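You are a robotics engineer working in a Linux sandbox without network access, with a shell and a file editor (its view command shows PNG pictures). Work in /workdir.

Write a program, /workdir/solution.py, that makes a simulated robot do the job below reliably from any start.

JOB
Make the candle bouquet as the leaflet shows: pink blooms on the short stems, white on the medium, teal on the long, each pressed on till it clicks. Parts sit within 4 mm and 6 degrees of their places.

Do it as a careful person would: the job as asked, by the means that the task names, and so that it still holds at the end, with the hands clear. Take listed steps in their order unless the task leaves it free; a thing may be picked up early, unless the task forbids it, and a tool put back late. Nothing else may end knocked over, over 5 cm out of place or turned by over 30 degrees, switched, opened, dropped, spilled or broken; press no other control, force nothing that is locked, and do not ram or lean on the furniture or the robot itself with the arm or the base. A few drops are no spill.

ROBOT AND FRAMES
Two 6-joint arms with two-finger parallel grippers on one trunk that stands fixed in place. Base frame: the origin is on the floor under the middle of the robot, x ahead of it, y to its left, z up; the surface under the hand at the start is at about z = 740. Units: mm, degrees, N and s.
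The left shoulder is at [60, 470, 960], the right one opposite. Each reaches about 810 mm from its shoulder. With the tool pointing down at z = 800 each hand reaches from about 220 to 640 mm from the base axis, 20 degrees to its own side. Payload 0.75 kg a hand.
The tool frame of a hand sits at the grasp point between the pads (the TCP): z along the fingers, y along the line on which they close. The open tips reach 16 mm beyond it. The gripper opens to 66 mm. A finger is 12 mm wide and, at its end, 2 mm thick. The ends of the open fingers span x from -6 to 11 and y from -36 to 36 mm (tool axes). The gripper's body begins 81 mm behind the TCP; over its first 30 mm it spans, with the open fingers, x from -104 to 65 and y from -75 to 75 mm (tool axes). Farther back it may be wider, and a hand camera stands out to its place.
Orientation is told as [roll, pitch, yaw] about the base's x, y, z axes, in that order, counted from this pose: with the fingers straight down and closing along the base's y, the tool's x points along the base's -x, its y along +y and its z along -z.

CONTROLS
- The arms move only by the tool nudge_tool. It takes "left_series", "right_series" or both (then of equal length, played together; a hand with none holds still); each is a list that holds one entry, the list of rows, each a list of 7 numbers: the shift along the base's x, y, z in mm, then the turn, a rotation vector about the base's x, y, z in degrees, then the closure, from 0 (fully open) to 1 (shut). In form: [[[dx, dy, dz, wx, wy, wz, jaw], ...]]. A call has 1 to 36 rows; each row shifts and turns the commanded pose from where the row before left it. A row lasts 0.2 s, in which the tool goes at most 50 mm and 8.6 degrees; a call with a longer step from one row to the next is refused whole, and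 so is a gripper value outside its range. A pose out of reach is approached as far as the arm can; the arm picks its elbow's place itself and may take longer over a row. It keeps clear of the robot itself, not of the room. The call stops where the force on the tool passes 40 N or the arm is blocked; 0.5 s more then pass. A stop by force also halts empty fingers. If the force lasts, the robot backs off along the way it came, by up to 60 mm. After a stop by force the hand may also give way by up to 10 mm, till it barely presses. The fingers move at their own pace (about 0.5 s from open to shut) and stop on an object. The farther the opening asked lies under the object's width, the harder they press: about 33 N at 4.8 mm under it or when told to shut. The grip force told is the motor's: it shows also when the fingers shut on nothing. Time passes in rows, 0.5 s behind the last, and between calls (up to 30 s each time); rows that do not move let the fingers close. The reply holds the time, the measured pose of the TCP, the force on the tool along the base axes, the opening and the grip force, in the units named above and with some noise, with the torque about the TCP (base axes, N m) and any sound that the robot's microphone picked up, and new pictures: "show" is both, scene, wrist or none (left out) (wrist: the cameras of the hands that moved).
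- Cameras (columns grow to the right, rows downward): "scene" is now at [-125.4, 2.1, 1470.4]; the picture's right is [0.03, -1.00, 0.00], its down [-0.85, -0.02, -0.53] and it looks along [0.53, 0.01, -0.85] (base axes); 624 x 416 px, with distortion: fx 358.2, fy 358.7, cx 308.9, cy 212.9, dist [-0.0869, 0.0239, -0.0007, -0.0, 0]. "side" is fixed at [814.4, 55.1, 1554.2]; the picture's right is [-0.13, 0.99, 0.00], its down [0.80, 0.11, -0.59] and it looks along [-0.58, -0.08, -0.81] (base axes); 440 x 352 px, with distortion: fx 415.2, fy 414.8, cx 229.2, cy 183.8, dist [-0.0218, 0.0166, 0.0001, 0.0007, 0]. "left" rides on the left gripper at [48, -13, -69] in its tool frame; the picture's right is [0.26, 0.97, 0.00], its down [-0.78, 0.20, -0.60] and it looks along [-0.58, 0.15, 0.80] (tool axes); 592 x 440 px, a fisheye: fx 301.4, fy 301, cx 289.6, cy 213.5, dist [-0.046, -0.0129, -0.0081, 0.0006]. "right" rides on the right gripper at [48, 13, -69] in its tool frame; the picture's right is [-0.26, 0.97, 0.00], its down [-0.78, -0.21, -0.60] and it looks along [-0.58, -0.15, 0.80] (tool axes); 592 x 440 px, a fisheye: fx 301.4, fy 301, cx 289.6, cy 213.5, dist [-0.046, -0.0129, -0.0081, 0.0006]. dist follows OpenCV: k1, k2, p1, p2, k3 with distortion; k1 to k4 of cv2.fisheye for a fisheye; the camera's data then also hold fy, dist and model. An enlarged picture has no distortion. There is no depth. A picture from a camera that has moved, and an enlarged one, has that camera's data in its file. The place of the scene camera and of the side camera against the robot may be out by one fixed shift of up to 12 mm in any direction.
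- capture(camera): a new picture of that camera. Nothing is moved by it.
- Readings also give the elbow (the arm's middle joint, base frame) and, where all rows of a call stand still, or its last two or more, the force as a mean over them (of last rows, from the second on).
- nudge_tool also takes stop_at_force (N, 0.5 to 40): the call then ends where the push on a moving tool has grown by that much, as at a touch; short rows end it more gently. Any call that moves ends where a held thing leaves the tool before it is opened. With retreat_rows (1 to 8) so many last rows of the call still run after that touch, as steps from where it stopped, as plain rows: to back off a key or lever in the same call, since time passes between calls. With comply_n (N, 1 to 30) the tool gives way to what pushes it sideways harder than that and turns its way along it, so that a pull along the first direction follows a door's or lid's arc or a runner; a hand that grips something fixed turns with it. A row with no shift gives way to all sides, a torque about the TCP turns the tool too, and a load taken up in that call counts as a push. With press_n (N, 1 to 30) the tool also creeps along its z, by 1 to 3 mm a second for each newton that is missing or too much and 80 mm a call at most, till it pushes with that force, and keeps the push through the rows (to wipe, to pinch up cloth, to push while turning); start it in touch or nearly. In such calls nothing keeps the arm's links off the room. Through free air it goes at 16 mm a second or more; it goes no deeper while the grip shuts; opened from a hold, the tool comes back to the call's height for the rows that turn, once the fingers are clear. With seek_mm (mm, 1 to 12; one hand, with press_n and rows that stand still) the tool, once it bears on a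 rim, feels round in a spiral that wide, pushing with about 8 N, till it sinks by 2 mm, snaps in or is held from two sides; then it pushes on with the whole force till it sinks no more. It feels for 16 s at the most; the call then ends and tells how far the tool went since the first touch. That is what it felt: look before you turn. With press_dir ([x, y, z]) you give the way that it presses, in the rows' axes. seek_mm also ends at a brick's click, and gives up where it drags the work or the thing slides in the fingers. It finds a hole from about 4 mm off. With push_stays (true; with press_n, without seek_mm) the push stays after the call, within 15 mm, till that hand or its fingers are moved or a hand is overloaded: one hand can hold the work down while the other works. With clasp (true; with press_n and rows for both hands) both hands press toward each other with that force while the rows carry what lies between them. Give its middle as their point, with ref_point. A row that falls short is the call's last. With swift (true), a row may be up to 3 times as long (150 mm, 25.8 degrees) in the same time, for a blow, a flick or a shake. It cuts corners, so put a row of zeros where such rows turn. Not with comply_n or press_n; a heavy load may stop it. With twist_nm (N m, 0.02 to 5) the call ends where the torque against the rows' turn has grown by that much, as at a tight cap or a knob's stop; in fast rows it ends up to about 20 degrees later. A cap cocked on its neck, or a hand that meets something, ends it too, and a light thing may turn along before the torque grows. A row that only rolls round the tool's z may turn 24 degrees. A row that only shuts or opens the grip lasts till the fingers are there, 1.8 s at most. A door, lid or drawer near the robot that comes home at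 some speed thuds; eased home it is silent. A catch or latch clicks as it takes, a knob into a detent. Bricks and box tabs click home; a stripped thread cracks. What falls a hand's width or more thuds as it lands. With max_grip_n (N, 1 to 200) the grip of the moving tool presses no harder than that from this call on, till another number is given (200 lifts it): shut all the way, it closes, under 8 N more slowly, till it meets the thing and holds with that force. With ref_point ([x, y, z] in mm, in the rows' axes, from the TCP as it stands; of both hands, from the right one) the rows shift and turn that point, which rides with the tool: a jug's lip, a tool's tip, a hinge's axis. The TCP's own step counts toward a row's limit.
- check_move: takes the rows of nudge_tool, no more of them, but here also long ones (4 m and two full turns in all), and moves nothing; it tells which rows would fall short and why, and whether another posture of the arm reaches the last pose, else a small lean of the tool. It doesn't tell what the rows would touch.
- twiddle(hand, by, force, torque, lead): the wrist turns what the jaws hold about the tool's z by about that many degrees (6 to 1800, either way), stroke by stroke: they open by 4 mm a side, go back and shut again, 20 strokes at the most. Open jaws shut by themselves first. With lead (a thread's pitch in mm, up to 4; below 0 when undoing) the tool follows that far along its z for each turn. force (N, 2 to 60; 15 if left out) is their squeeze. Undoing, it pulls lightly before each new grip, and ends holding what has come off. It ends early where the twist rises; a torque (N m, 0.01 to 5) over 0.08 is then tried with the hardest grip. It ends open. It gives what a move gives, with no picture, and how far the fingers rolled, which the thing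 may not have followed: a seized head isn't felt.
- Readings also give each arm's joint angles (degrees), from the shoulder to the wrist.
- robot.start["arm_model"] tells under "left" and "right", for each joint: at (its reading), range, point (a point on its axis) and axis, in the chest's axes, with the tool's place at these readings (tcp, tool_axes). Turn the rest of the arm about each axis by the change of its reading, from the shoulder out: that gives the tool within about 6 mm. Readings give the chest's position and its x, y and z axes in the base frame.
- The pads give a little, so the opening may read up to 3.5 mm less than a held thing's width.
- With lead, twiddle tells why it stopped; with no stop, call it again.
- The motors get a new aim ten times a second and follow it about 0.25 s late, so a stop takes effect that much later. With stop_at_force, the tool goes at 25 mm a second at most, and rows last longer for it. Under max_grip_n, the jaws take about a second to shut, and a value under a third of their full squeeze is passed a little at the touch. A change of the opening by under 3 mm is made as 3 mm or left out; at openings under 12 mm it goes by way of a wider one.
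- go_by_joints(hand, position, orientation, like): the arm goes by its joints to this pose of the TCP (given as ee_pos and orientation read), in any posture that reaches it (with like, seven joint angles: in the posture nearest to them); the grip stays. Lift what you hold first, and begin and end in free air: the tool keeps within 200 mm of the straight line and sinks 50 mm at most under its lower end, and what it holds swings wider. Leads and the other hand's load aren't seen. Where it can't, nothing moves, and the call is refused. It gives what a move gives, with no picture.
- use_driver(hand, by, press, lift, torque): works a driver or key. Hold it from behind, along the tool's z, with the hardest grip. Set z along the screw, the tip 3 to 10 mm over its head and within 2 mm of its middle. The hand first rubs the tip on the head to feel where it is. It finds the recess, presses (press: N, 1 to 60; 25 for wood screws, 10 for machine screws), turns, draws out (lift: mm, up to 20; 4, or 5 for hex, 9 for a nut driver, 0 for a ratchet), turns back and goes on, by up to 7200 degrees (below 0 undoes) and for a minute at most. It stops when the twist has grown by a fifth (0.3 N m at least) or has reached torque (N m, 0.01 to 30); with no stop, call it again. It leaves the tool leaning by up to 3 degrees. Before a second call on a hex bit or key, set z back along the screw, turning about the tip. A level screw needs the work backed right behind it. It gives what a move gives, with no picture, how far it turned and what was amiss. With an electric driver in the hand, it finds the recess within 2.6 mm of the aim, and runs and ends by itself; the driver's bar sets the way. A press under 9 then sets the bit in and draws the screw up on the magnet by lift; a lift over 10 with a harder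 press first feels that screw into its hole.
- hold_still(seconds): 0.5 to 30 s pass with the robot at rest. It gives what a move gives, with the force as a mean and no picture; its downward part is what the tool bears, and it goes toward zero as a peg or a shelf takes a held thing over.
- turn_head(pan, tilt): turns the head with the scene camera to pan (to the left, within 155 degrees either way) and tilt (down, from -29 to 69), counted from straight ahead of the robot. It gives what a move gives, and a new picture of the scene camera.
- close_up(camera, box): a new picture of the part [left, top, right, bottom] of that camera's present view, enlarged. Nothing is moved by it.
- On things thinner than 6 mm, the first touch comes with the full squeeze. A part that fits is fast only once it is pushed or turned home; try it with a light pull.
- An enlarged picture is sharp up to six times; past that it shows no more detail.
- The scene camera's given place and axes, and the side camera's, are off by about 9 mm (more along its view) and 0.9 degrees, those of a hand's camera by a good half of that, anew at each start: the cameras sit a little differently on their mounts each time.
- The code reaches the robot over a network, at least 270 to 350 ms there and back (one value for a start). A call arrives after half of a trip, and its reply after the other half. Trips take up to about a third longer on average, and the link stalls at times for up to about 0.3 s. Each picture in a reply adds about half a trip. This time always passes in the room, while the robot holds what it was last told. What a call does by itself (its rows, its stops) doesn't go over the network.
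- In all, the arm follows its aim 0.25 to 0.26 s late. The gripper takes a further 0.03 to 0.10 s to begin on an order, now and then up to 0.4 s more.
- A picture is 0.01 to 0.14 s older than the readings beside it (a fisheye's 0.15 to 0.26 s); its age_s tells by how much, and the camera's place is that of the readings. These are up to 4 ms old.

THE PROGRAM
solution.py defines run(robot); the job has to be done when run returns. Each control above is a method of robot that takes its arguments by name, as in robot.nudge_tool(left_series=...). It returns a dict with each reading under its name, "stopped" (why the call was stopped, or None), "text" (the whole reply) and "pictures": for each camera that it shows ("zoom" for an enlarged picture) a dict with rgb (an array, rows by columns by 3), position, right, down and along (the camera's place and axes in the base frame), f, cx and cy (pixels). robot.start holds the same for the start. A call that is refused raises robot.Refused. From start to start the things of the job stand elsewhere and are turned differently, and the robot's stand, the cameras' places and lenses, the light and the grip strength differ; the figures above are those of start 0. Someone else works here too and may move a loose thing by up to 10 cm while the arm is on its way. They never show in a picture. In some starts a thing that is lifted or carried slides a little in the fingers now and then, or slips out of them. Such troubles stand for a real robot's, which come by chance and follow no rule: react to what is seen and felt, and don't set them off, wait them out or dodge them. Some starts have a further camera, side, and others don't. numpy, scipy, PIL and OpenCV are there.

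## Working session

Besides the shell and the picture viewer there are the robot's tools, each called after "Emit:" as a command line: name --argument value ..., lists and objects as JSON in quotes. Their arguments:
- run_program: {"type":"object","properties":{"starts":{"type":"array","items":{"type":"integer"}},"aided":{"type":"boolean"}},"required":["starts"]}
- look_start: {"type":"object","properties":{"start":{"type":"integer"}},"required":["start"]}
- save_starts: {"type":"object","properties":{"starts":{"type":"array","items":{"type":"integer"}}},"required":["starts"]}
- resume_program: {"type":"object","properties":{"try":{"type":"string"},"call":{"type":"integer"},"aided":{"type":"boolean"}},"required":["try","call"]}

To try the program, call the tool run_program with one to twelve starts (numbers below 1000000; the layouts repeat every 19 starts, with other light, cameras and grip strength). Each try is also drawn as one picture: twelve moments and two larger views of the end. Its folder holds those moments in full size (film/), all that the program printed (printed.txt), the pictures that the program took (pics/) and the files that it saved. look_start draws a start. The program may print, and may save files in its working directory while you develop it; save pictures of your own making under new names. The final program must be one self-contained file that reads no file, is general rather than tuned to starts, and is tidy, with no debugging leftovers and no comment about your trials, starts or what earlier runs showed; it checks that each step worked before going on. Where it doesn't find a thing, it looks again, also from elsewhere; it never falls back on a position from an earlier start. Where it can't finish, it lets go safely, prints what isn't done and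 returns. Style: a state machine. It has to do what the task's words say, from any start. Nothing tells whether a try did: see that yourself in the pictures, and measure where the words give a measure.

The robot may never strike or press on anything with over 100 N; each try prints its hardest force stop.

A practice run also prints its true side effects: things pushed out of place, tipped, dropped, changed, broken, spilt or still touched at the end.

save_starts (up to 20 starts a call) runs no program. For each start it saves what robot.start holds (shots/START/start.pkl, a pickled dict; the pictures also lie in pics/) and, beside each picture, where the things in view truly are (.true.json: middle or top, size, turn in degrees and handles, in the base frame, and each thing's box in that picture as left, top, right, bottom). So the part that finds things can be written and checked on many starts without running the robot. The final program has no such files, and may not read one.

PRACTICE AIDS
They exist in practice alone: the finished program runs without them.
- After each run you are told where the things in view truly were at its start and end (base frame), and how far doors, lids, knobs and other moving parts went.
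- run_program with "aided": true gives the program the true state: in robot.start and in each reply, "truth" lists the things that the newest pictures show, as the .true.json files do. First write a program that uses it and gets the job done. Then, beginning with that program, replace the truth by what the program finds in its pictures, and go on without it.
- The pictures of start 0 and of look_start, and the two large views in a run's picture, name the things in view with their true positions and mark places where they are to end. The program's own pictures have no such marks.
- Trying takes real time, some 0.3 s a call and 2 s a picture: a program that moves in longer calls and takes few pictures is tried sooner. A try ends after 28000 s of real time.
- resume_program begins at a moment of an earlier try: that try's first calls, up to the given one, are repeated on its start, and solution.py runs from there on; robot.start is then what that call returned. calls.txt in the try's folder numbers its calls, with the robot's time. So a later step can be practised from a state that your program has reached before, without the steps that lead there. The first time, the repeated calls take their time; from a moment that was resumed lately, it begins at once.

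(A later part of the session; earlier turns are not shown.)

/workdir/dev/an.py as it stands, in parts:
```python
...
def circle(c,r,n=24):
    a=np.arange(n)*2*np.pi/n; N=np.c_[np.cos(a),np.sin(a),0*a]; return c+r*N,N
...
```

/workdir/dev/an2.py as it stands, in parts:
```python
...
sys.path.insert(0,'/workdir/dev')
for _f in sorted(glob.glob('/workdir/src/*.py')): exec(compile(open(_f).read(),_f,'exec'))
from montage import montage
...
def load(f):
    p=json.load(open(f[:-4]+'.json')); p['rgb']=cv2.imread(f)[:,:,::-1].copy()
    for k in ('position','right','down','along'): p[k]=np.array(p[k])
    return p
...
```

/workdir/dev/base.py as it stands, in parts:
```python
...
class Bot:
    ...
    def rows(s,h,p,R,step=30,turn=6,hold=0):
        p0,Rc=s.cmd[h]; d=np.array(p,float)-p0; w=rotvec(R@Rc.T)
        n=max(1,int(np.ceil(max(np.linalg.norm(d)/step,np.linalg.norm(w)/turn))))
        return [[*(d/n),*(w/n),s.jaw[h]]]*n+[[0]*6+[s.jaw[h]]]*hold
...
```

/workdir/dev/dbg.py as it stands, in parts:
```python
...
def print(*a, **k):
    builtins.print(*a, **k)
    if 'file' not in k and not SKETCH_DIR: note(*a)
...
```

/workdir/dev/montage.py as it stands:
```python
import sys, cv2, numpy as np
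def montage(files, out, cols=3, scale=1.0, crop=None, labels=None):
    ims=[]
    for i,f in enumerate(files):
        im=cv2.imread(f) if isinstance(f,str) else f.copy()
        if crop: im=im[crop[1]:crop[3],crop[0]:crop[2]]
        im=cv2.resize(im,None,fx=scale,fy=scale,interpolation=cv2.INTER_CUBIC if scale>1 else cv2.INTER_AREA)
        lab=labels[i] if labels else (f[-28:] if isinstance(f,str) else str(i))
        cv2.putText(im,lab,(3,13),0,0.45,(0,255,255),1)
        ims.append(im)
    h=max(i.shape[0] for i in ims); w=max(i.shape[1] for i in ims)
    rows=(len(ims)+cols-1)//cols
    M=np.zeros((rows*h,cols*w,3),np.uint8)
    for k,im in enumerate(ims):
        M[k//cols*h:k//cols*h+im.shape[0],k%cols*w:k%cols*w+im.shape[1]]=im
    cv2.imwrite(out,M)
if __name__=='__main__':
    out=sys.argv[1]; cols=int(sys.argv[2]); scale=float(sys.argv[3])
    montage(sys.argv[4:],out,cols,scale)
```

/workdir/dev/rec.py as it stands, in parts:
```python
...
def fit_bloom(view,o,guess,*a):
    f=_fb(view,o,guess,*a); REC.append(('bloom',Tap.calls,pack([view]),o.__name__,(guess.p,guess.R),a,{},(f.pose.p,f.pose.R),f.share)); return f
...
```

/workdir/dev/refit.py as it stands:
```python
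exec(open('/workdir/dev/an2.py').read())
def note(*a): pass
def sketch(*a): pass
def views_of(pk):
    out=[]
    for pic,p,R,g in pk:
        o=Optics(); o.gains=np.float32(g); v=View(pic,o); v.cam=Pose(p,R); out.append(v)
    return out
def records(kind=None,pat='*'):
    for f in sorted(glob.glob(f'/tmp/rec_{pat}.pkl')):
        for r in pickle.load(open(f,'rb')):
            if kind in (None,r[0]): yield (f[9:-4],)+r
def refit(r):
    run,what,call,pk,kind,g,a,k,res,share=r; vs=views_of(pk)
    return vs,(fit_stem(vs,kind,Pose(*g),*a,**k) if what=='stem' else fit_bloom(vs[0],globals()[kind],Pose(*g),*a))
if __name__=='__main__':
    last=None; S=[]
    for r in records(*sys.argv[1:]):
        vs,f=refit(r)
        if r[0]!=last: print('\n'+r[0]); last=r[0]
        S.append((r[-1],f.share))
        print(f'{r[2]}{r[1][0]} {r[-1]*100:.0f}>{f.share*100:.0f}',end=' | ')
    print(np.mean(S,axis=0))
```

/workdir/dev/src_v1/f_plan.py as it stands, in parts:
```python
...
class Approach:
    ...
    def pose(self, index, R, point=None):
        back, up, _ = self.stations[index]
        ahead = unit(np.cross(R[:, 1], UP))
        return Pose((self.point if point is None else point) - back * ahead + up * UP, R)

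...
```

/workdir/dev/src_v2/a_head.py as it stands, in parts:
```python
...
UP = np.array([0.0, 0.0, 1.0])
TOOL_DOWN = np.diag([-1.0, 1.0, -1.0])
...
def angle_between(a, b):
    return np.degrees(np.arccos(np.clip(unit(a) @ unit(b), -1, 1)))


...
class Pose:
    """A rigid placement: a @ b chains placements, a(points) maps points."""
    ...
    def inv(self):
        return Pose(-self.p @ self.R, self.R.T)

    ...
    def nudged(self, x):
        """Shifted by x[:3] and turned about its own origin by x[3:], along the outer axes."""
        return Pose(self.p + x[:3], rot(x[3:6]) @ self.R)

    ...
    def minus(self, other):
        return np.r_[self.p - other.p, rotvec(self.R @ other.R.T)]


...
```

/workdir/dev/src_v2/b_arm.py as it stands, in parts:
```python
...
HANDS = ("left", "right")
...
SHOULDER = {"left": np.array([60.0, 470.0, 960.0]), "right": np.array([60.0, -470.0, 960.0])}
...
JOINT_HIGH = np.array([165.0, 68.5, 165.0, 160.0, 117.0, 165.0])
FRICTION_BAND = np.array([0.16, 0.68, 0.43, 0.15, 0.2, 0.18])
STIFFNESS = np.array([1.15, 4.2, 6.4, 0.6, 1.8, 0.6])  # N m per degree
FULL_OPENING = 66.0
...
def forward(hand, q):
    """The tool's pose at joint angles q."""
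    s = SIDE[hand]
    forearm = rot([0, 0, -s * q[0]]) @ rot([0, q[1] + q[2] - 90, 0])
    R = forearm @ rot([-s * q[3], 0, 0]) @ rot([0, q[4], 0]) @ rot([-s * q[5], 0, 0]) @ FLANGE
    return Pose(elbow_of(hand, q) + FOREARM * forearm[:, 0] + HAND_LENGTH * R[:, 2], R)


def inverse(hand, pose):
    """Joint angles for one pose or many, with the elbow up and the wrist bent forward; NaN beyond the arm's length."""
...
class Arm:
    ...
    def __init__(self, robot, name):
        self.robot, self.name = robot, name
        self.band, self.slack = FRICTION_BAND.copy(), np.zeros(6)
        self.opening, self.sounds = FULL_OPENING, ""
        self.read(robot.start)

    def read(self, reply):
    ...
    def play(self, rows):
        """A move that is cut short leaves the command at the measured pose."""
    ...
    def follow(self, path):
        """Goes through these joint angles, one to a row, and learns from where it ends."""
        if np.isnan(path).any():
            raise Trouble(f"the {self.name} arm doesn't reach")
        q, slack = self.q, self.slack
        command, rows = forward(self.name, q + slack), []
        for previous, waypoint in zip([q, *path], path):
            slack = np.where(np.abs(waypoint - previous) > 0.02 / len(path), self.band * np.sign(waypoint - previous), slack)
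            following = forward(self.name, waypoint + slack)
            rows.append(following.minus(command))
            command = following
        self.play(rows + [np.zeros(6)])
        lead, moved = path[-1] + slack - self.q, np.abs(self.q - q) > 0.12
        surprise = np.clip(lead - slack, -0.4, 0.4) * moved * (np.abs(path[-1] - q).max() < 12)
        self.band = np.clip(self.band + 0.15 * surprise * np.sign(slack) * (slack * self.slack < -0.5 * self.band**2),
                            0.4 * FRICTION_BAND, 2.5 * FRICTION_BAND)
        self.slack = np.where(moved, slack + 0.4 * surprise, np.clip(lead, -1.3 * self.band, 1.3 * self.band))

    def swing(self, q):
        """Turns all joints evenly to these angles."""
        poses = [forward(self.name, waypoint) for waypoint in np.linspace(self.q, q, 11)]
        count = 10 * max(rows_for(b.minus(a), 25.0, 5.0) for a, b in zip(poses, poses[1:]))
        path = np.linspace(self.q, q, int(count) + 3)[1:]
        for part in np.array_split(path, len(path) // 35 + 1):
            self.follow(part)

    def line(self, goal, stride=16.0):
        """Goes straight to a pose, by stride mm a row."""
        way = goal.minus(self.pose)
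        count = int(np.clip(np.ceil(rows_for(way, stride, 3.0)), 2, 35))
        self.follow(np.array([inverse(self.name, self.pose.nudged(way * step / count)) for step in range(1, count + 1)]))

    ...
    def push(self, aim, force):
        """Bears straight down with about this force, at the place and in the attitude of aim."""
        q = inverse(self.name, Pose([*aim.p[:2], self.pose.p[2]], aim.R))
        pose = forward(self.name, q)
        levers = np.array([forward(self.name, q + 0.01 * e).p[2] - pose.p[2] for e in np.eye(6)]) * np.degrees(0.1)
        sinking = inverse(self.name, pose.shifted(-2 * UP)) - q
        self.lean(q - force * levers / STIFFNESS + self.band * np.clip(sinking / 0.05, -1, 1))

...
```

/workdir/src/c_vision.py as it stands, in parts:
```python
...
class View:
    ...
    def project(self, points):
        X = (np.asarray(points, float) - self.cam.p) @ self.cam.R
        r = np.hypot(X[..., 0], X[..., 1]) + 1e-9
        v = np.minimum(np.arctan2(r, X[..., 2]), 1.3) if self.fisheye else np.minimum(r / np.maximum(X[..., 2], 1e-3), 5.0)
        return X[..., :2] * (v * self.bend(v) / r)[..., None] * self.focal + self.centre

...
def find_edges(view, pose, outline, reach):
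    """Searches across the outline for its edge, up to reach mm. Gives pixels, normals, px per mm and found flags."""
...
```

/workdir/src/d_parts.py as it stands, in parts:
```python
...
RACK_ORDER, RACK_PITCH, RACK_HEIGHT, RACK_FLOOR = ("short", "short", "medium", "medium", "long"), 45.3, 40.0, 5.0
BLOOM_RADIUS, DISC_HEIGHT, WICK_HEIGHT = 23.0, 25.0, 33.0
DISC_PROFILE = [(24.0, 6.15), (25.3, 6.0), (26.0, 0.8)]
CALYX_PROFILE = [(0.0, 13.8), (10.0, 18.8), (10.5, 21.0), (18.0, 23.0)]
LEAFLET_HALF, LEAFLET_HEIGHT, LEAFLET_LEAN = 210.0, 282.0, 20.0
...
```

View /tmp/m.png

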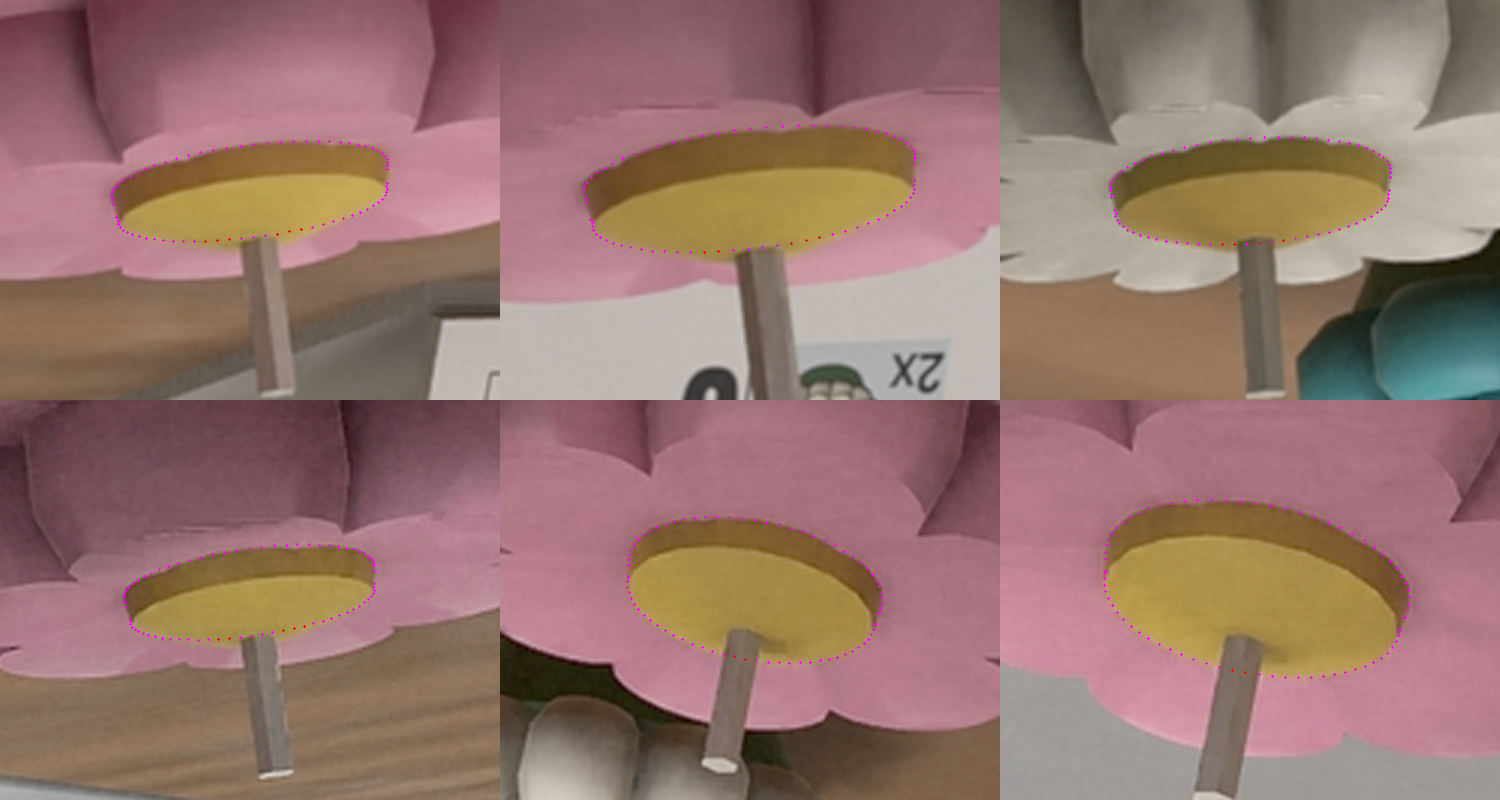

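```bash
cd /workdir && cat > dev/cal3.py <<'EOF'
exec(open('/workdir/dev/refit.py').read().split("if __name__")[0])
R=[(r,views_of(r[3])[0]) for r in records('bloom')]
R=[(r,v) for r,v in R if np.linalg.norm(v.cam.p-r[8][0]-25*UP)<112]
def score(R,outl):
    S=[]
    for r,v in R:
        f=fit_bloom(v,outl,Pose(*r[8]),[20,20,20,3,3,1]); q=[]
        for o in outl(f.pose.inv()(v.cam.p)):
            e,n,s,ok,sh=find_edges(v,f.pose,o,0.5)
            res=np.sum((v.project(f.pose(o.points))-e)*n,1)/s; q.append(np.where(ok,np.minimum(abs(res),.3),.3))
        S.append((np.mean(np.concatenate(q)),angle_between(f.pose.R[:,2],UP)))
    return np.mean(S,axis=0).round(3).tolist()
for h in (1.1,1.4,1.7):
    out=[]
    for c in (.6,1.,1.4):
        for rt in (6.3,6.1):
            DISC_PROFILE=[(24,6.45),(24+h,rt),(24+h+c,.8)]; out.append((c,rt,score(R,disc_outlines)[0]))
    print(h,out)
DISC_PROFILE=[(23.6,6.45),(25,6.15),(26,.8)]
H=[x for x in R if x[0][4]=='bloom_outlines']; print(len(H))
for z in (-2,-1,0,1):
    out=[]
    for r0 in (13.4,14,14.6,15.2):
        for sl in (.4,.5,.6):
            CALYX_PROFILE=[(z, r0), (z+10.0, r0+10*sl), (z+10.5, 21.0), (18.0, 23.0)]; out.append((score(H,bloom_outlines),r0,sl))
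    print(z,sorted(out)[:4])
EOF
python3 dev/cal3.py
```

```text
1.1 [(0.6, 6.3, 0.058), (0.6, 6.1, 0.059), (1.0, 6.3, 0.058), (1.0, 6.1, 0.059), (1.4, 6.3, 0.059), (1.4, 6.1, 0.067)]
1.4 [(0.6, 6.3, 0.061), (0.6, 6.1, 0.053), (1.0, 6.3, 0.061), (1.0, 6.1, 0.053), (1.4, 6.3, 0.071), (1.4, 6.1, 0.068)]
1.7 [(0.6, 6.3, 0.072), (0.6, 6.1, 0.062), (1.0, 6.3, 0.072), (1.0, 6.1, 0.061), (1.4, 6.3, 0.085), (1.4, 6.1, 0.075)]
5
-2 [([0.096, 2.839], 14, 0.5), ([0.096, 2.896], 14, 0.4), ([0.097, 2.84], 14.6, 0.4), ([0.098, 2.831], 13.4, 0.6)]
-1 [([0.089, 2.818], 14, 0.4), ([0.09, 2.79], 13.4, 0.5), ([0.092, 2.803], 13.4, 0.4), ([0.092, 2.87], 14, 0.5)]
0 [([0.119, 2.73], 14.6, 0.4), ([0.119, 2.824], 13.4, 0.5), ([0.12, 2.649], 14, 0.4), ([0.121, 3.124], 13.4, 0.4)]
1 [([0.138, 2.98], 15.2, 0.4), ([0.139, 2.777], 15.2, 0.5), ([0.142, 2.757], 14.6, 0.4), ([0.144, 2.586], 14.6, 0.5)]
```

```bash
cd /workdir && cat > dev/lead.py <<'EOF'
"""prints, per move, the joint change and how far the command leads the joints afterwards"""
exec(open('/workdir/dev/an2.py').read())
log=pickle.load(open(sys.argv[1]+'/log.pkl','rb')); lo,hi=int(sys.argv[2]),int(sys.argv[3])
def pose(r,h): return Pose(r[h+'_ee_pos'],Rotation.from_euler('xyz',r[h+'_orientation'],degrees=True).as_matrix()@TOOL_DOWN)
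cmd={h:pose(log[0][2],h) for h in HANDS}; last={h:inverse(h,cmd[h]) for h in HANDS}
for i,(n,kw,r) in enumerate(log):
    if n!='nudge_tool' or isinstance(r,str): continue
    h=next(iter(kw))[:-7]
    for row in kw[h+'_series'][0]: cmd[h]=cmd[h].nudged(np.array(row[:6]))
    q=inverse(h,pose(r,h))
    if lo<=i<=hi: print(i,h[0],'dq',(q-last[h]).round(1),'lead',(inverse(h,cmd[h])-q).round(2),'F',np.round(r[h+'_force']), 'q',q.round())
    last[h]=q
EOF
python3 dev/lead.py runs/013_start5 20 60 | cut -c1-200; tail -12 runs/013_start5/notes.txt | cut -c1-200
```

```text
22 r dq [-0.   0.  -0.   0.2  0.1 -0. ] lead [ 0.05 -0.56  0.66 -0.46  0.03  0.01] F [4. 2. 2.] q [ 17. -21. 112.   1.  88.  -3.]
23 r dq [ 55.9  51.4 -22.1  -7.7 -57.6  14.9] lead [ 0.12  0.36 -1.51 -0.65  0.66  0.61] F [-2. -7.  2.] q [73. 31. 90. -7. 30. 12.]
25 r dq [-0.4  9.4 -7.3 -1.2 -3.9  1. ] lead [ 0.01  0.2  -1.37 -0.61  0.59  0.69] F [-3. -8.  2.] q [72. 40. 83. -8. 27. 13.]
27 r dq [-0.3  5.5 -8.4  1.4  3.1 -1.6] lead [ 0.07  0.2  -1.4  -0.41  0.96  0.3 ] F [-3. -9.  2.] q [72. 46. 74. -7. 30. 11.]
28 r dq [-0.  -0.  -0.1  0.4  0.1 -0.8] lead [ 0.42 -1.14 -1.41 -1.08  0.93  1.04] F [ 0. -2. -2.] q [72. 46. 74. -7. 30. 11.]
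30 r dq [ 0.1 -0.  -0.1 -0.4 -0.   0.3] lead [ 0.34 -1.13 -1.35 -0.69  0.93  0.72] F [-1. -2.  0.] q [72. 46. 74. -7. 30. 11.]
31 r dq [ 0.1 -4.8 -2.4  1.4  7.8 -1.3] lead [ 0.24 -1.6  -1.43 -0.26  0.93  0.22] F [ 1.  1. -4.] q [72. 41. 72. -6. 38. 10.]
32 r dq [ -0.   -5.4 -11.6   1.4  16.8  -2. ] lead [ 0.26 -1.38 -2.13 -0.13  1.58  0.17] F [ 1.  0. -5.] q [72. 35. 60. -4. 54.  8.]
33 r dq [-12.4   1.1  11.3 -33.7  12.2  77.9] lead [-0.16 -0.13 -0.3   0.39  0.43 -0.27] F [1. 2. 1.] q [ 60.  36.  71. -38.  67.  86.]
35 l dq [ 18.9  53.9 -50.8  14.6  -6.1 -73.9] lead [ 0.54 -0.82  2.02 -0.62 -3.7  -0.21] F [-8.  5. -1.] q [ 34.  33.  60.  16.  82. -78.]
38 r dq [-2.2  2.9  0.9  4.7 -5.4 -1.3] lead [-0.3  -0.02 -0.31  1.02  0.11 -0.82] F [-1. -0.  3.] q [ 58.  39.  72. -33.  61.  84.]
39 r dq [-0.   0.  -0.   0.2  0.1 -0.2] lead [-0.36  0.11 -1.31  0.94  0.49 -0.83] F [-4. -7.  1.] q [ 58.  39.  72. -33.  61.  84.]
40 r dq [-0.2  0.  -0.   0.  -0.1 -0.1] lead [-0.19  0.1  -1.35  0.48  0.59 -0.83] F [-3. -5.  1.] q [ 57.  39.  72. -33.  61.  84.]
43 r dq [ 0.1  1.6 -0.2 -0.7 -1.3  0.6] lead [-0.01  0.28 -0.89  0.72  0.29 -0.05] F [-1. -2.  2.] q [ 57.  41.  72. -34.  60.  85.]
[41 102s] planter [-0.01 -0.05  0.03 -0.    0.01  0.01] 243 0.96
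[42 102s] planter [ 0.06  0.01  0.17  0.01  0.01 -0.01] 157 0.71
[42 102s] stem [-0.06  0.39 -1.14  0.43 -0.33  0.  ] 123 0.89 [0.08 0.13 0.16 0.34 0.22 1.  ]
[42 102s] drift [-1.99  1.02 -2.  ] match 1.0 spread 0.13 trim [-0.5   1.08  0.27]
[42 102s]    stem error [ 0.83 -0.15  0.65] tilt 0.67 1
[42 102s] miss 7.0 [ 0.59 -0.3   1.65] 0.67
[43 106s] sink -10.0 [1.97 2.67 5.65] [-1.1 -2.3  2.1]
[43 106s] Trouble: the stem doesn't go into its hole
[43 106s] == RECOVER
[43 106s] == GIVE_UP
[43 106s] Not done.
[43 106s] cpu 27 calls 43 time 105.7
```

```bash
cd /workdir && cat > dev/fric.py <<'EOF'
exec(open('/workdir/dev/an2.py').read())
def pose(r,h): return Pose(r[h+'_ee_pos'],Rotation.from_euler('xyz',r[h+'_orientation'],degrees=True).as_matrix()@TOOL_DOWN)
def moves(run):
    log=pickle.load(open(run+'/log.pkl','rb')); out={h:[] for h in HANDS}
    last={h:pose(log[0][2],h) for h in HANDS}; lead={h:np.zeros(6) for h in HANDS}
    for i,(n,kw,r) in enumerate(log):
        if n!='nudge_tool' or isinstance(r,str): continue
        h=next(iter(kw))[:-7]; q0=inverse(h,last[h]); rows=np.array(kw[h+'_series'][0])
        c=forward(h,q0+lead[h])
        for row in rows: c=c.nudged(row[:6])
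        q=inverse(h,pose(r,h)); dc=inverse(h,c)-(q0+lead[h])
        kind='grip' if not rows[:,:6].any() else 'lean' if len(rows)==5 and not rows[3:,:6].any() else 'move'
        out[h].append((i,kind,dc,q-q0,q,np.array(r[h+'_force']),len(rows)))
        lead[h]=np.clip(lead[h]+dc-(q-q0),-3,3)*(0 if np.abs(q-q0).max()>25 else 1); last[h]=pose(r,h)
    return out
if __name__=='__main__':
    import matplotlib; matplotlib.use('Agg'); import matplotlib.pyplot as plt
    fig,ax=plt.subplots(2,3,figsize=(16,9))
    for run in sys.argv[1:]:
        for h,M in moves(run).items():
            for j in range(6):
                pts=[]
                for a,b in zip(M,M[1:]):
                    if a[1]=='move' and b[1]=='move' and abs(a[3][j])>0.6 and np.abs(b[3]).max()<14:
                        s=np.sign(a[3][j]); pts.append((s*b[2][j],s*(b[2][j]-b[3][j])))
                if pts: ax.flat[j].plot(*np.array(pts).T,'.',label=run[-7:]+h[0])
                ax.flat[j].set_xlim(-5,5); ax.flat[j].grid(True); ax.flat[j].set_title(f'J{j+1}: command change vs lead change')
    ax.flat[0].legend(); plt.tight_layout(); plt.savefig('/tmp/m.png',dpi=80)
EOF
python3 dev/fric.py runs/013_start18 runs/013_start2 runs/013_start5 runs/012_start18
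```

```text
Traceback (most recent call last):
  File "/workdir/dev/fric.py", line 17, in <module>
    import matplotlib; matplotlib.use('Agg'); import matplotlib.pyplot as plt
    ^^^^^^^^^^^^^^^^^
ModuleNotFoundError: No module named 'matplotlib'
```

View /tmp/m.png

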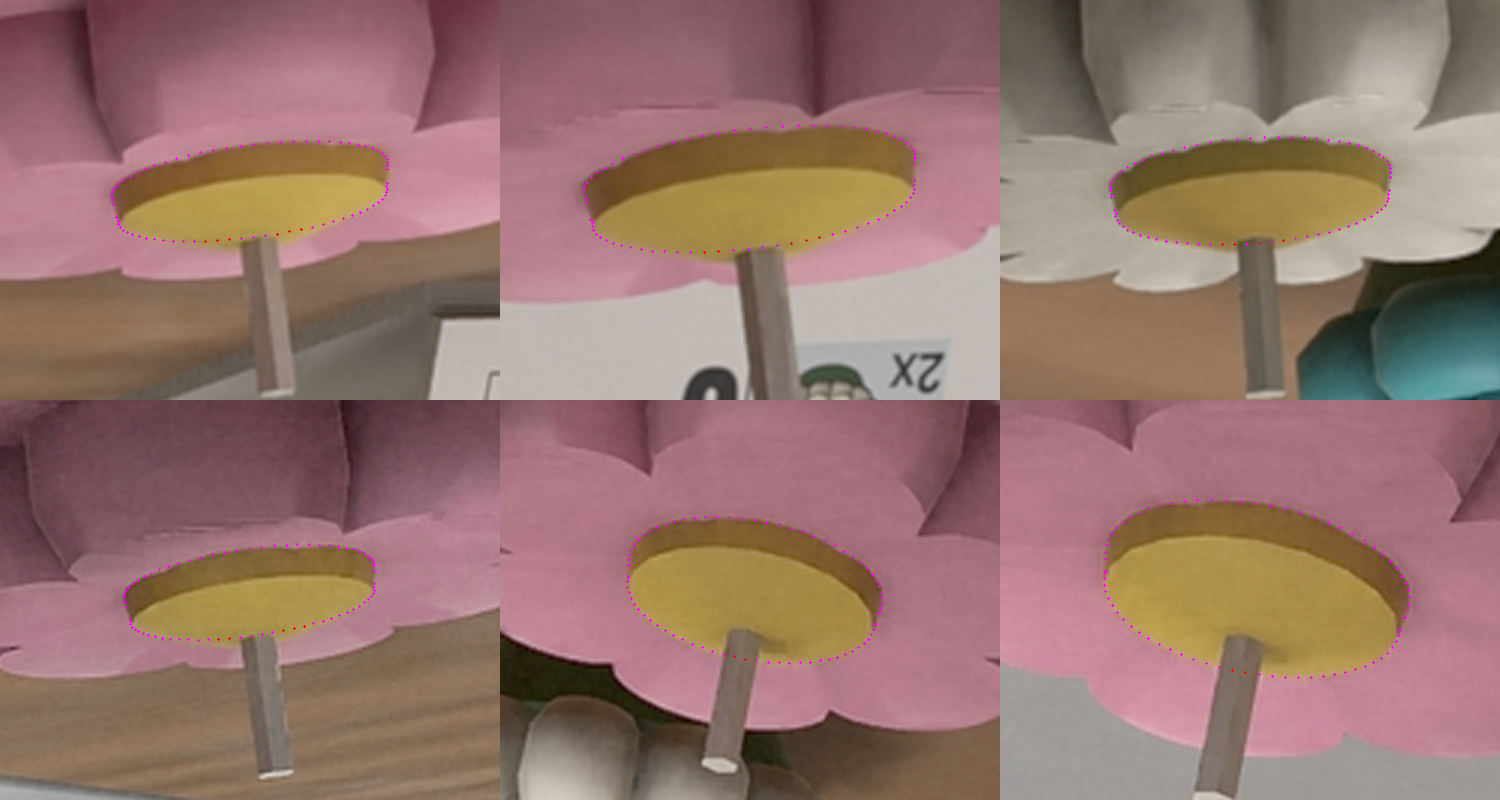

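```bash
cd /workdir && python3 - <<'EOF'
s=open('dev/fric.py').read().split("if __name__")[0]
s+='''
if __name__=='__main__':
    P=[np.full((360,480,3),255,np.uint8) for _ in range(6)]
    def xy(x,y): return int(240+x*60),int(120-y*110)
    for j,im in enumerate(P):
        for x in range(-4,5): cv2.line(im,xy(x,2),xy(x,-3),(220,220,220) if x else (90,90,90))
        for y in np.arange(-2,1.1,.5): cv2.line(im,xy(-4,y),xy(4,y),(220,220,220) if y else (90,90,90))
        cv2.putText(im,f'J{j+1}',(5,20),0,.7,(0,0,0))
    cols=[(255,0,0),(0,160,0),(0,0,255),(200,0,200),(0,160,200),(0,0,0),(200,160,0),(120,120,120)]; k=0
    for run in sys.argv[1:]:
        for h,M in moves(run).items():
            for j in range(6):
                for a,b in zip(M,M[1:]):
                    if a[1]=='move' and b[1]=='move' and abs(a[3][j])>0.6 and np.abs(b[3]).max()<14:
                        s=np.sign(a[3][j]); cv2.circle(P[j],xy(np.clip(s*b[2][j],-3.9,3.9),s*(b[2][j]-b[3][j])),3,cols[k%8],-1)
            k+=1
    cv2.imwrite('/tmp/m.png',np.vstack([np.hstack(P[:3]),np.hstack(P[3:])]))
'''
open('dev/fric.py','w').write(s)
EOF
python3 dev/fric.py runs/013_start18 runs/013_start2 runs/013_start5
```

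```text
(no output)
```

View /tmp/m.png

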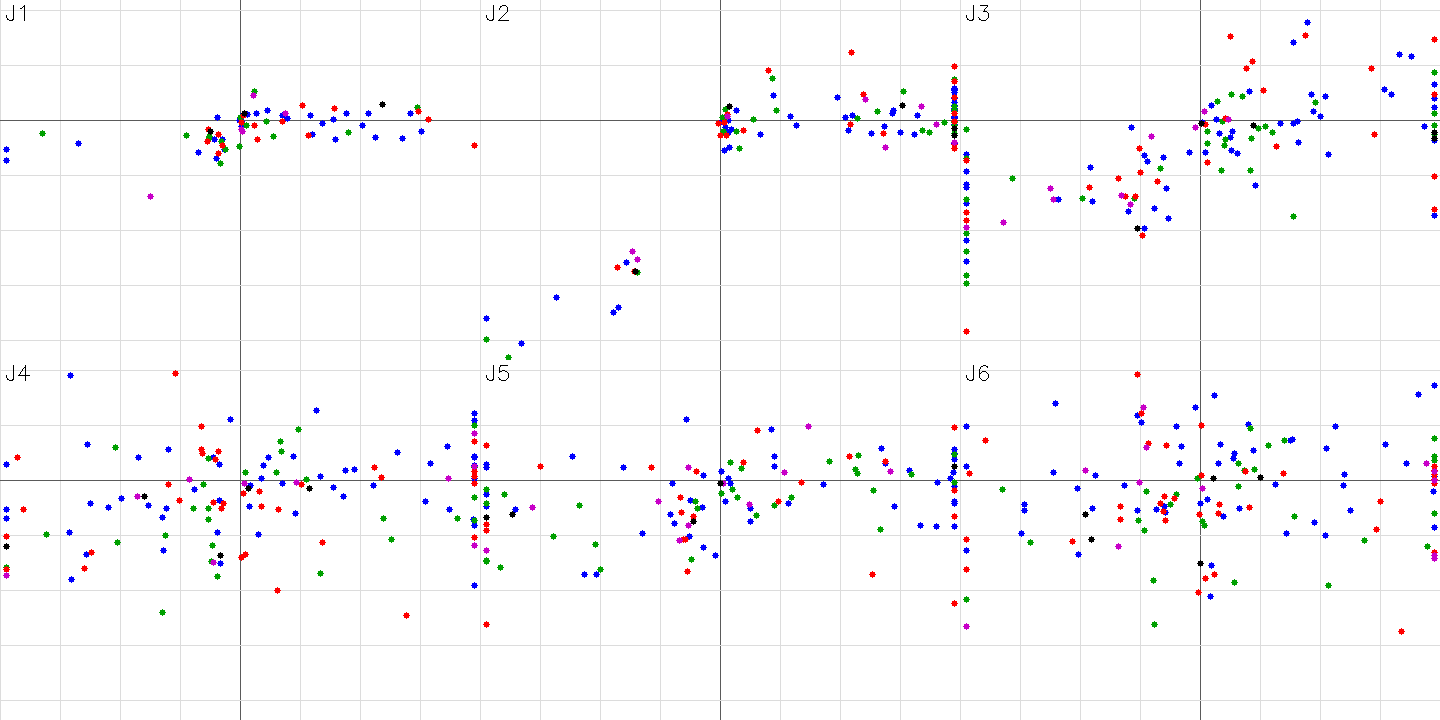

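```bash
cd /workdir && cat > /tmp/t.py <<'EOF'
exec(open('/workdir/dev/fric.py').read().split("if __name__")[0])
log=pickle.load(open('runs/013_start18/log.pkl','rb'))
print([ (n,list(r.keys())) for n,kw,r in log if n=='close_up'][0])
# creep of one arm between the end of its move and the next reading while the other moves / grips
D=[]
for run in ('013_start18','013_start2'):
  log=pickle.load(open(f'runs/{run}/log.pkl','rb'))
  nud=[(i,next(iter(kw))[:-7],np.array(next(iter(kw.values()))[0]),r) for i,(n,kw,r) in enumerate(log) if n=='nudge_tool']
  for a,b in zip(nud,nud[1:]):
    if a[1]!=b[1] and a[2][:,:6].any():
        D.append(inverse(a[1],pose(b[3],a[1]))-inverse(a[1],pose(a[3],a[1])))
print(len(D),np.abs(D).mean(0),np.abs(D).max(0))
for h,M in moves('runs/013_start18').items():
    for m in M:
        if 100<m[0]<165: print(m[0],h[0],m[1],m[6],'dc',m[2],'dq',m[3],'d lead',m[2]-m[3])
EOF
python3 /tmp/t.py | cut -c1-190
```

```text
('close_up', ['stopped', 'text', '2.56 times; it has an f, cx and cy of its own', 'truth', 'pictures'])
38 [0.02 0.02 0.03 0.01 0.04 0.04] [0.14 0.12 0.21 0.11 0.19 0.34]
102 r grip 2 dc [ 0.  0.  0. -0. -0.  0.] dq [-0.01 -0.06 -0.03 -0.11  0.28 -0.02] d lead [ 0.01  0.06  0.03  0.11 -0.28  0.02]
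103 r move 31 dc [  -7.58   37.05   22.53   92.69  -68.27 -124.27] dq [  -7.86   36.34   23.19   93.12  -67.76 -124.55] d lead [ 0.28  0.71 -0.67 -0.43 -0.52  0.29]
105 r move 4 dc [  6.08   7.22  -1.66  25.54  -1.71 -21.78] dq [  5.85   7.29  -1.03  24.91  -2.05 -21.21] d lead [ 0.23 -0.07 -0.64  0.63  0.34 -0.56]
107 r move 4 dc [-0.33  3.74 -0.97  6.66  2.08 -6.98] dq [ 0.07  3.76 -1.05  6.54  1.49 -6.81] d lead [-0.39 -0.02  0.08  0.11  0.59 -0.17]
109 r grip 2 dc [ 0.  0.  0.  0.  0. -0.] dq [-0.06  0.03 -0.12 -0.05  0.05 -0.04] d lead [ 0.06 -0.03  0.12  0.05 -0.05  0.04]
110 r move 7 dc [  0.   -13.01   0.06 -30.33  -4.08  32.27] dq [ -0.07 -11.73   0.25 -30.48  -3.47  32.14] d lead [ 0.07 -1.28 -0.19  0.15 -0.61  0.13]
111 r move 23 dc [ 42.92  23.33 -71.69 -97.52  27.65 127.33] dq [ 42.69  23.78 -72.56 -99.12  27.7  128.  ] d lead [ 0.22 -0.46  0.87  1.6  -0.05 -0.67]
112 r move 4 dc [-0.31  0.88  6.89 -0.09 -8.27  0.65] dq [-0.12  0.5   6.54 -0.03 -8.06  0.5 ] d lead [-0.2   0.38  0.35 -0.07 -0.21  0.15]
115 r move 5 dc [  1.16   8.1  -12.68  -2.02   6.49   0.7 ] dq [  0.95   7.99 -11.49  -2.24   5.76   1.15] d lead [ 0.21  0.11 -1.2   0.22  0.73 -0.44]
116 r move 3 dc [ 0.01  0.33 -0.84  0.61  0.61 -0.89] dq [-0.02  0.59 -1.3   0.57  0.93 -0.78] d lead [ 0.03 -0.26  0.46  0.04 -0.32 -0.11]
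118 r move 3 dc [-0.58 -1.57  3.13 -0.38 -3.59  0.77] dq [-0.52 -0.18  2.59  0.32 -3.46 -0.14] d lead [-0.05 -1.39  0.53 -0.69 -0.13  0.92]
119 r move 3 dc [ 0.36  1.56  0.13 -0.36 -0.03  0.56] dq [ 0.26  0.06  0.35 -0.64 -0.15  0.63] d lead [ 0.1   1.5  -0.22  0.28  0.12 -0.07]
121 r move 8 dc [ 0.13  1.35  1.49 -0.98 -2.93  1.14] dq [ 0.01  1.18  1.08 -0.52 -2.41  0.83] d lead [ 0.12  0.17  0.41 -0.46 -0.52  0.31]
122 r lean 5 dc [-0.02  0.53  0.21 -0.01  0.4   0.07] dq [ 0.06  0.01  0.68 -0.56 -0.75  0.57] d lead [-0.08  0.52 -0.47  0.55  1.15 -0.5 ]
123 r lean 5 dc [ 0.    0.7   0.42 -0.   -0.25  0.13] dq [ 0.04  0.02 -0.   -0.2   0.01  0.19] d lead [-0.04  0.68  0.42  0.2  -0.26 -0.06]
124 r lean 5 dc [0.   0.47 0.22 0.1  0.17 0.01] dq [ 0.03 -0.01  0.27 -0.26 -0.65  0.23] d lead [-0.03  0.48 -0.05  0.36  0.82 -0.22]
125 r lean 5 dc [0.   0.49 0.24 0.09 0.13 0.02] dq [ 0.01 -0.04  0.05  0.05  0.12  0.2 ] d lead [-0.01  0.53  0.19  0.04  0.01 -0.18]
126 r lean 5 dc [0.   0.47 0.22 0.1  0.17 0.01] dq [ 0.01  0.    0.04 -0.14 -0.12  0.21] d lead [-0.01  0.47  0.19  0.24  0.28 -0.21]
127 r lean 5 dc [0.   0.46 0.22 0.1  0.18 0.  ] dq [-0.01  0.14 -0.16  0.26  0.18 -0.4 ] d lead [ 0.01  0.31  0.39 -0.16  0.    0.4 ]
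128 r lean 5 dc [ 0.03 -3.73 -1.28 -0.9  -1.61  0.37] dq [ 0.09 -0.04  0.08 -0.36 -0.1   0.29] d lead [-0.06 -3.69 -1.36 -0.54 -1.5   0.08]
129 r grip 2 dc [ 0.  0.  0. -0. -0.  0.] dq [-0.   -0.   -0.01 -0.16  0.03  0.13] d lead [ 0.    0.    0.01  0.16 -0.03 -0.13]
130 r move 6 dc [ 0.27 -5.67  3.62  0.11  1.63 -0.32] dq [ 0.21 -4.51  2.99  0.27  1.69 -0.56] d lead [ 0.06 -1.16  0.64 -0.17 -0.06  0.24]
131 r move 4 dc [-0.22 -3.49  1.21  0.6   2.31 -0.91] dq [-0.02 -3.6   1.32  0.76  2.09 -1.09] d lead [-0.21  0.11 -0.11 -0.16  0.22  0.18]
132 r move 27 dc [-42.63 -60.9   48.79  10.1   48.16 -10.9 ] dq [-42.27 -62.28  47.96  10.04  48.65 -10.25] d lead [-0.36  1.39  0.83  0.06 -0.49 -0.65]
137 r move 27 dc [ 43.42  55.28 -12.85  45.02 -64.72 -71.69] dq [ 43.44  54.82 -11.06  46.05 -64.84 -72.56] d lead [-0.02  0.46 -1.8  -1.04  0.11  0.88]
139 r move 4 dc [ 2.96  6.89 -3.96  6.9  -4.51 -5.39] dq [ 2.84  6.79 -3.9   6.4  -4.28 -5.01] d lead [ 0.12  0.1  -0.06  0.5  -0.23 -0.38]
141 r move 4 dc [ 0.01  2.3  -0.87  3.63 -0.91 -3.79] dq [-0.01  2.29 -1.04  3.98 -1.14 -4.4 ] d lead [ 0.03  0.01  0.17 -0.35  0.23  0.6 ]
142 r move 3 dc [ 0.05  0.04  0.65 -0.46  0.38  0.93] dq [0.01 0.01 0.21 0.13 0.12 0.46] d lead [ 0.04  0.03  0.44 -0.59  0.26  0.46]
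144 r grip 2 dc [ 0. -0.  0.  0.  0. -0.] dq [ 0.03 -0.05  0.17  1.13  0.   -0.64] d lead [-0.03  0.05 -0.17 -1.13 -0.    0.64]
145 r move 7 dc [ -0.    -9.28  -0.42 -14.26   4.94  15.44] dq [  0.16  -7.46  -0.17 -15.83   4.96  16.54] d lead [-0.16 -1.82 -0.25  1.57 -0.01 -1.1 ]
146 r move 16 dc [-13.24  -5.42 -22.14 -48.95  18.88  74.  ] dq [-12.9   -4.61 -22.88 -49.92  19.55  74.79] d lead [-0.34 -0.8   0.74  0.97 -0.68 -0.79]
147 r move 4 dc [-0.24  3.52  6.49  0.37 -8.81  0.58] dq [ 0.02  1.37  6.4  -0.5  -8.72  1.51] d lead [-0.26  2.16  0.09  0.87 -0.09 -0.93]
150 r move 4 dc [ 0.93  5.22 -6.14 -2.63  1.99  1.41] dq [ 0.6   5.1  -4.65 -2.22  1.18  1.05] d lead [ 0.33  0.12 -1.49 -0.41  0.81  0.35]
151 r move 3 dc [ 0.1   0.1  -0.71  0.47  0.35  0.07] dq [ 0.15  0.   -0.49 -0.27  0.25  0.49] d lead [-0.05  0.1  -0.21  0.74  0.1  -0.42]
153 r move 3 dc [-0.46  0.59  1.89  0.53 -2.79 -0.64] dq [-0.24  0.62  0.63  1.05 -1.98 -0.94] d lead [-0.22 -0.03  1.26 -0.52 -0.82  0.3 ]
154 r move 3 dc [-0.03  0.08  0.41 -0.77 -0.29  1.02] dq [-0.09  0.07  0.64 -0.52 -0.45  0.65] d lead [ 0.06  0.02 -0.23 -0.26  0.16  0.37]
156 r move 3 dc [ 0.44  0.07 -1.08 -0.85  0.97  0.64] dq [ 0.18  0.17 -0.37 -0.92  0.49  0.7 ] d lead [ 0.26 -0.09 -0.72  0.07  0.48 -0.06]
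157 r move 3 dc [ 0.07 -1.73  0.11  0.53 -0.03 -0.5 ] dq [ 0.16 -0.01 -0.11  0.27  0.2  -0.28] d lead [-0.1  -1.72  0.22  0.25 -0.23 -0.22]
159 r move 9 dc [ 0.51  3.72  1.34 -3.78 -2.74  3.28] dq [ 0.45  1.69  1.34 -3.62 -3.12  3.25] d lead [ 0.06  2.03 -0.   -0.16  0.38  0.03]
160 r lean 5 dc [-0.08  0.72 -0.2   0.3   1.   -0.22] dq [ 0.05 -0.06  0.15 -0.04  0.19 -0.2 ] d lead [-0.13  0.78 -0.35  0.33  0.82 -0.02]
161 r lean 5 dc [-0.    0.52  0.19  0.09  0.1   0.04] dq [-0.02  0.14 -0.26  0.2   0.21 -0.13] d lead [ 0.02  0.38  0.45 -0.11 -0.12  0.17]
162 r lean 5 dc [-0.    0.47  0.18  0.11  0.16  0.01] dq [-0.03  0.1  -0.15 -0.17  0.11  0.44] d lead [ 0.03  0.37  0.33  0.28  0.04 -0.43]
163 r lean 5 dc [-0.    0.46  0.2   0.11  0.15  0.02] dq [-0.04  0.02  0.04  0.36 -0.23 -0.48] d lead [ 0.04  0.44  0.15 -0.25  0.38  0.5 ]
164 r lean 5 dc [0.   0.44 0.21 0.1  0.14 0.02] dq [ 0.05 -0.01  0.05 -0.33 -0.06  0.66] d lead [-0.05  0.46  0.16  0.43  0.2  -0.64]
```

```bash
cd /workdir && cat > /tmp/t.py <<'EOF'
exec(open('/workdir/dev/fric.py').read().split("if __name__")[0])
for run in ('013_start18','013_start2','013_start5'):
  for h,M in moves('runs/'+run).items():
    for j in (1,2):
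      out=[]; d=0; acc=0
      for m in M:
        if m[1]=='lean' or np.abs(m[3]).max()>35: d=np.sign(m[3][j]) if m[1]=='move' and abs(m[3][j])>3 and 0 else 0; acc=0; continue
        acc+=m[2][j]-m[3][j]
        if abs(m[3][j])>0.5:
            s=np.sign(m[3][j])
            if d and s!=d:
                p=forward(h,m[4]); out.append((int(np.linalg.norm((p.p-SHOULDER[h])[:2])),round(float(s*acc),2),round(float(m[3][j]),1)))
            d=s; acc=0
      print(run,h,'J',j+1,sorted(out))
EOF
python3 /tmp/t.py | cut -c1-600
```

```text
013_start18 left J 2 [(433, 1.36, -8.4), (465, 1.45, -6.7), (499, 1.59, -6.7), (522, 1.57, -2.7), (525, 1.09, 26.3), (539, 1.85, -5.4), (550, 1.71, -4.7), (554, 1.61, 1.1), (559, 1.83, -7.5), (560, 1.61, -5.5), (576, 1.51, -5.8), (671, 2.18, -5.5)]
013_start18 left J 3 [(464, 0.63, 0.5), (465, 0.37, -3.6), (510, 0.74, -1.0), (532, 0.44, 0.9), (532, 0.73, 1.6), (534, 0.32, -0.6), (554, 0.65, 8.3), (558, 0.42, -0.5), (569, 0.43, 1.4), (576, 1.04, -2.4), (577, 1.04, 1.8), (577, 1.29, -5.5), (580, 0.44, 1.8), (589, 0.98, -3.1), (594, 0.15, 1.7), (595, 0.61, -4.8), (600, 1.07, 0.8), (671, 0.07, 1.1), (671, 0.16, -0.6)]
013_start18 right J 2 [(409, 1.31, -11.7), (556, 1.75, -7.5), (602, 1.98, -4.7), (684, 2.04, -4.5)]
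013_start18 right J 3 [(602, 1.03, -6.6), (604, 0.72, 1.2), (620, 1.49, -4.6), (623, 0.4, 0.9), (624, 1.05, 0.6), (670, 1.2, -11.5), (671, 0.53, 2.6)]
013_start2 left J 2 [(437, 1.46, -9.4), (468, 1.67, -8.1), (630, 1.61, -5.4), (640, 2.23, -5.3), (680, 3.04, -3.1)]
013_start2 left J 3 [(435, 0.53, 0.8), (437, 0.26, -0.7), (454, 0.48, 0.5), (469, 0.66, -1.0), (642, 0.13, 17.4), (651, 0.14, 0.8), (653, 0.38, -0.8), (653, 0.59, 0.5), (661, 1.92, -6.3), (663, 0.48, 2.0), (677, -1.23, 0.8), (677, 0.62, 1.2), (679, 0.7, -0.5), (680, -4.14, -5.1), (684, 3.01, -25.9)]
013_start2 right J 2 [(442, 1.71, -9.6)]
013_start2 right J 3 [(608, 0.22, 1.7), (610, 0.73, 1.7), (611, 0.15, -0.6), (611, 0.34, 1.8), (611, 0.69, -0.6), (612, 0.93, -2.4)]
013_start5 left J 2 []
013_start5 left J 3 []
013_start5 right J 2 [(618, 2.01, -4.8)]
013_start5 right J 3 []
```

```bash
cd /workdir && cat > dev/sub.py <<'EOF'
import glob
def sub(a, b):
    """replaces the one place in src/*.py where a stands"""
    hits=[f for f in sorted(glob.glob('/workdir/src/*.py')) if a in open(f).read()]
    assert len(hits)==1 and open(hits[0]).read().count(a)==1, (hits, a[:80])
    s=open(hits[0]).read(); open(hits[0],'w').write(s.replace(a,b))
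def cut(start, end, new):
    """replaces from start up to (not including) end"""
    hits=[f for f in sorted(glob.glob('/workdir/src/*.py')) if start in open(f).read()]
    assert len(hits)==1, (hits,start)
    s=open(hits[0]).read(); assert s.count(start)==1, start
    i=s.index(start); j=s.index(end,i+1) if end else len(s); open(hits[0],'w').write(s[:i]+new+s[j:])
EOF
python3 - <<'EOF'
import sys; sys.path.insert(0,'/workdir/dev')
from sub import *
sub('FRICTION_BAND = np.array([0.16, 0.68, 0.43, 0.15, 0.2, 0.18])','FRICTION_BAND = np.array([0.14, 0.85, 0.38, 0.15, 0.2, 0.15])')
sub('''        self.band, self.slack = FRICTION_BAND.copy(), np.zeros(6)
        self.opening, self.sounds = FULL_OPENING, ""
        self.read(robot.start)
''','''        self.slack, self.opening, self.sounds = np.zeros(6), FULL_OPENING, ""
        self.read(robot.start)

    def band(self, q):
        """The shoulder sticks the more, the farther the arm reaches out."""
        return FRICTION_BAND * [1, np.linalg.norm((forward(self.name, q).p - SHOULDER[self.name])[:2]) / 560, 1, 1, 1, 1]
''')
cut('        q, slack = self.q, self.slack\n','    def swing(self, q):','''        q, slack, band = self.q, self.slack, self.band(path[-1])
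        command, rows = forward(self.name, q + slack), []
        for previous, waypoint in zip([q, *path], path):
            slack = np.where(np.abs(waypoint - previous) > 0.04 / len(path), band * np.sign(waypoint - previous), slack)
            following = forward(self.name, waypoint + slack)
            rows.append(following.minus(command))
            command = following
        self.play(rows + [np.zeros(6)])
        lead = path[-1] + slack - self.q
        slack = np.where((self.q - q) * np.sign(slack) > 0.15, slack, np.clip(lead, -band, band))
        self.slack = slack + 0.4 * np.clip(lead - slack, -0.4, 0.4) * (np.abs(path[-1] - q).max() < 12)

''')
sub('self.band * np.clip(sinking / 0.05, -1, 1))','0.8 * self.band(q) * np.clip(sinking / 0.05, -1, 1))')
sub('DISC_PROFILE = [(24.0, 6.15), (25.3, 6.0), (26.0, 0.8)]','DISC_PROFILE = [(24.6, 6.45), (26.0, 6.15), (26.9, 0.8)]')
sub('CALYX_PROFILE = [(0.0, 13.8), (10.0, 18.8),','CALYX_PROFILE = [(0.0, 13.8), (10.0, 18.4),')
sub('DISC_HEIGHT, WICK_HEIGHT = 23.0, 25.0, 33.0','DISC_HEIGHT, WICK_HEIGHT = 23.0, 25.5, 34.0')
EOF
```

```text
(no output)
```

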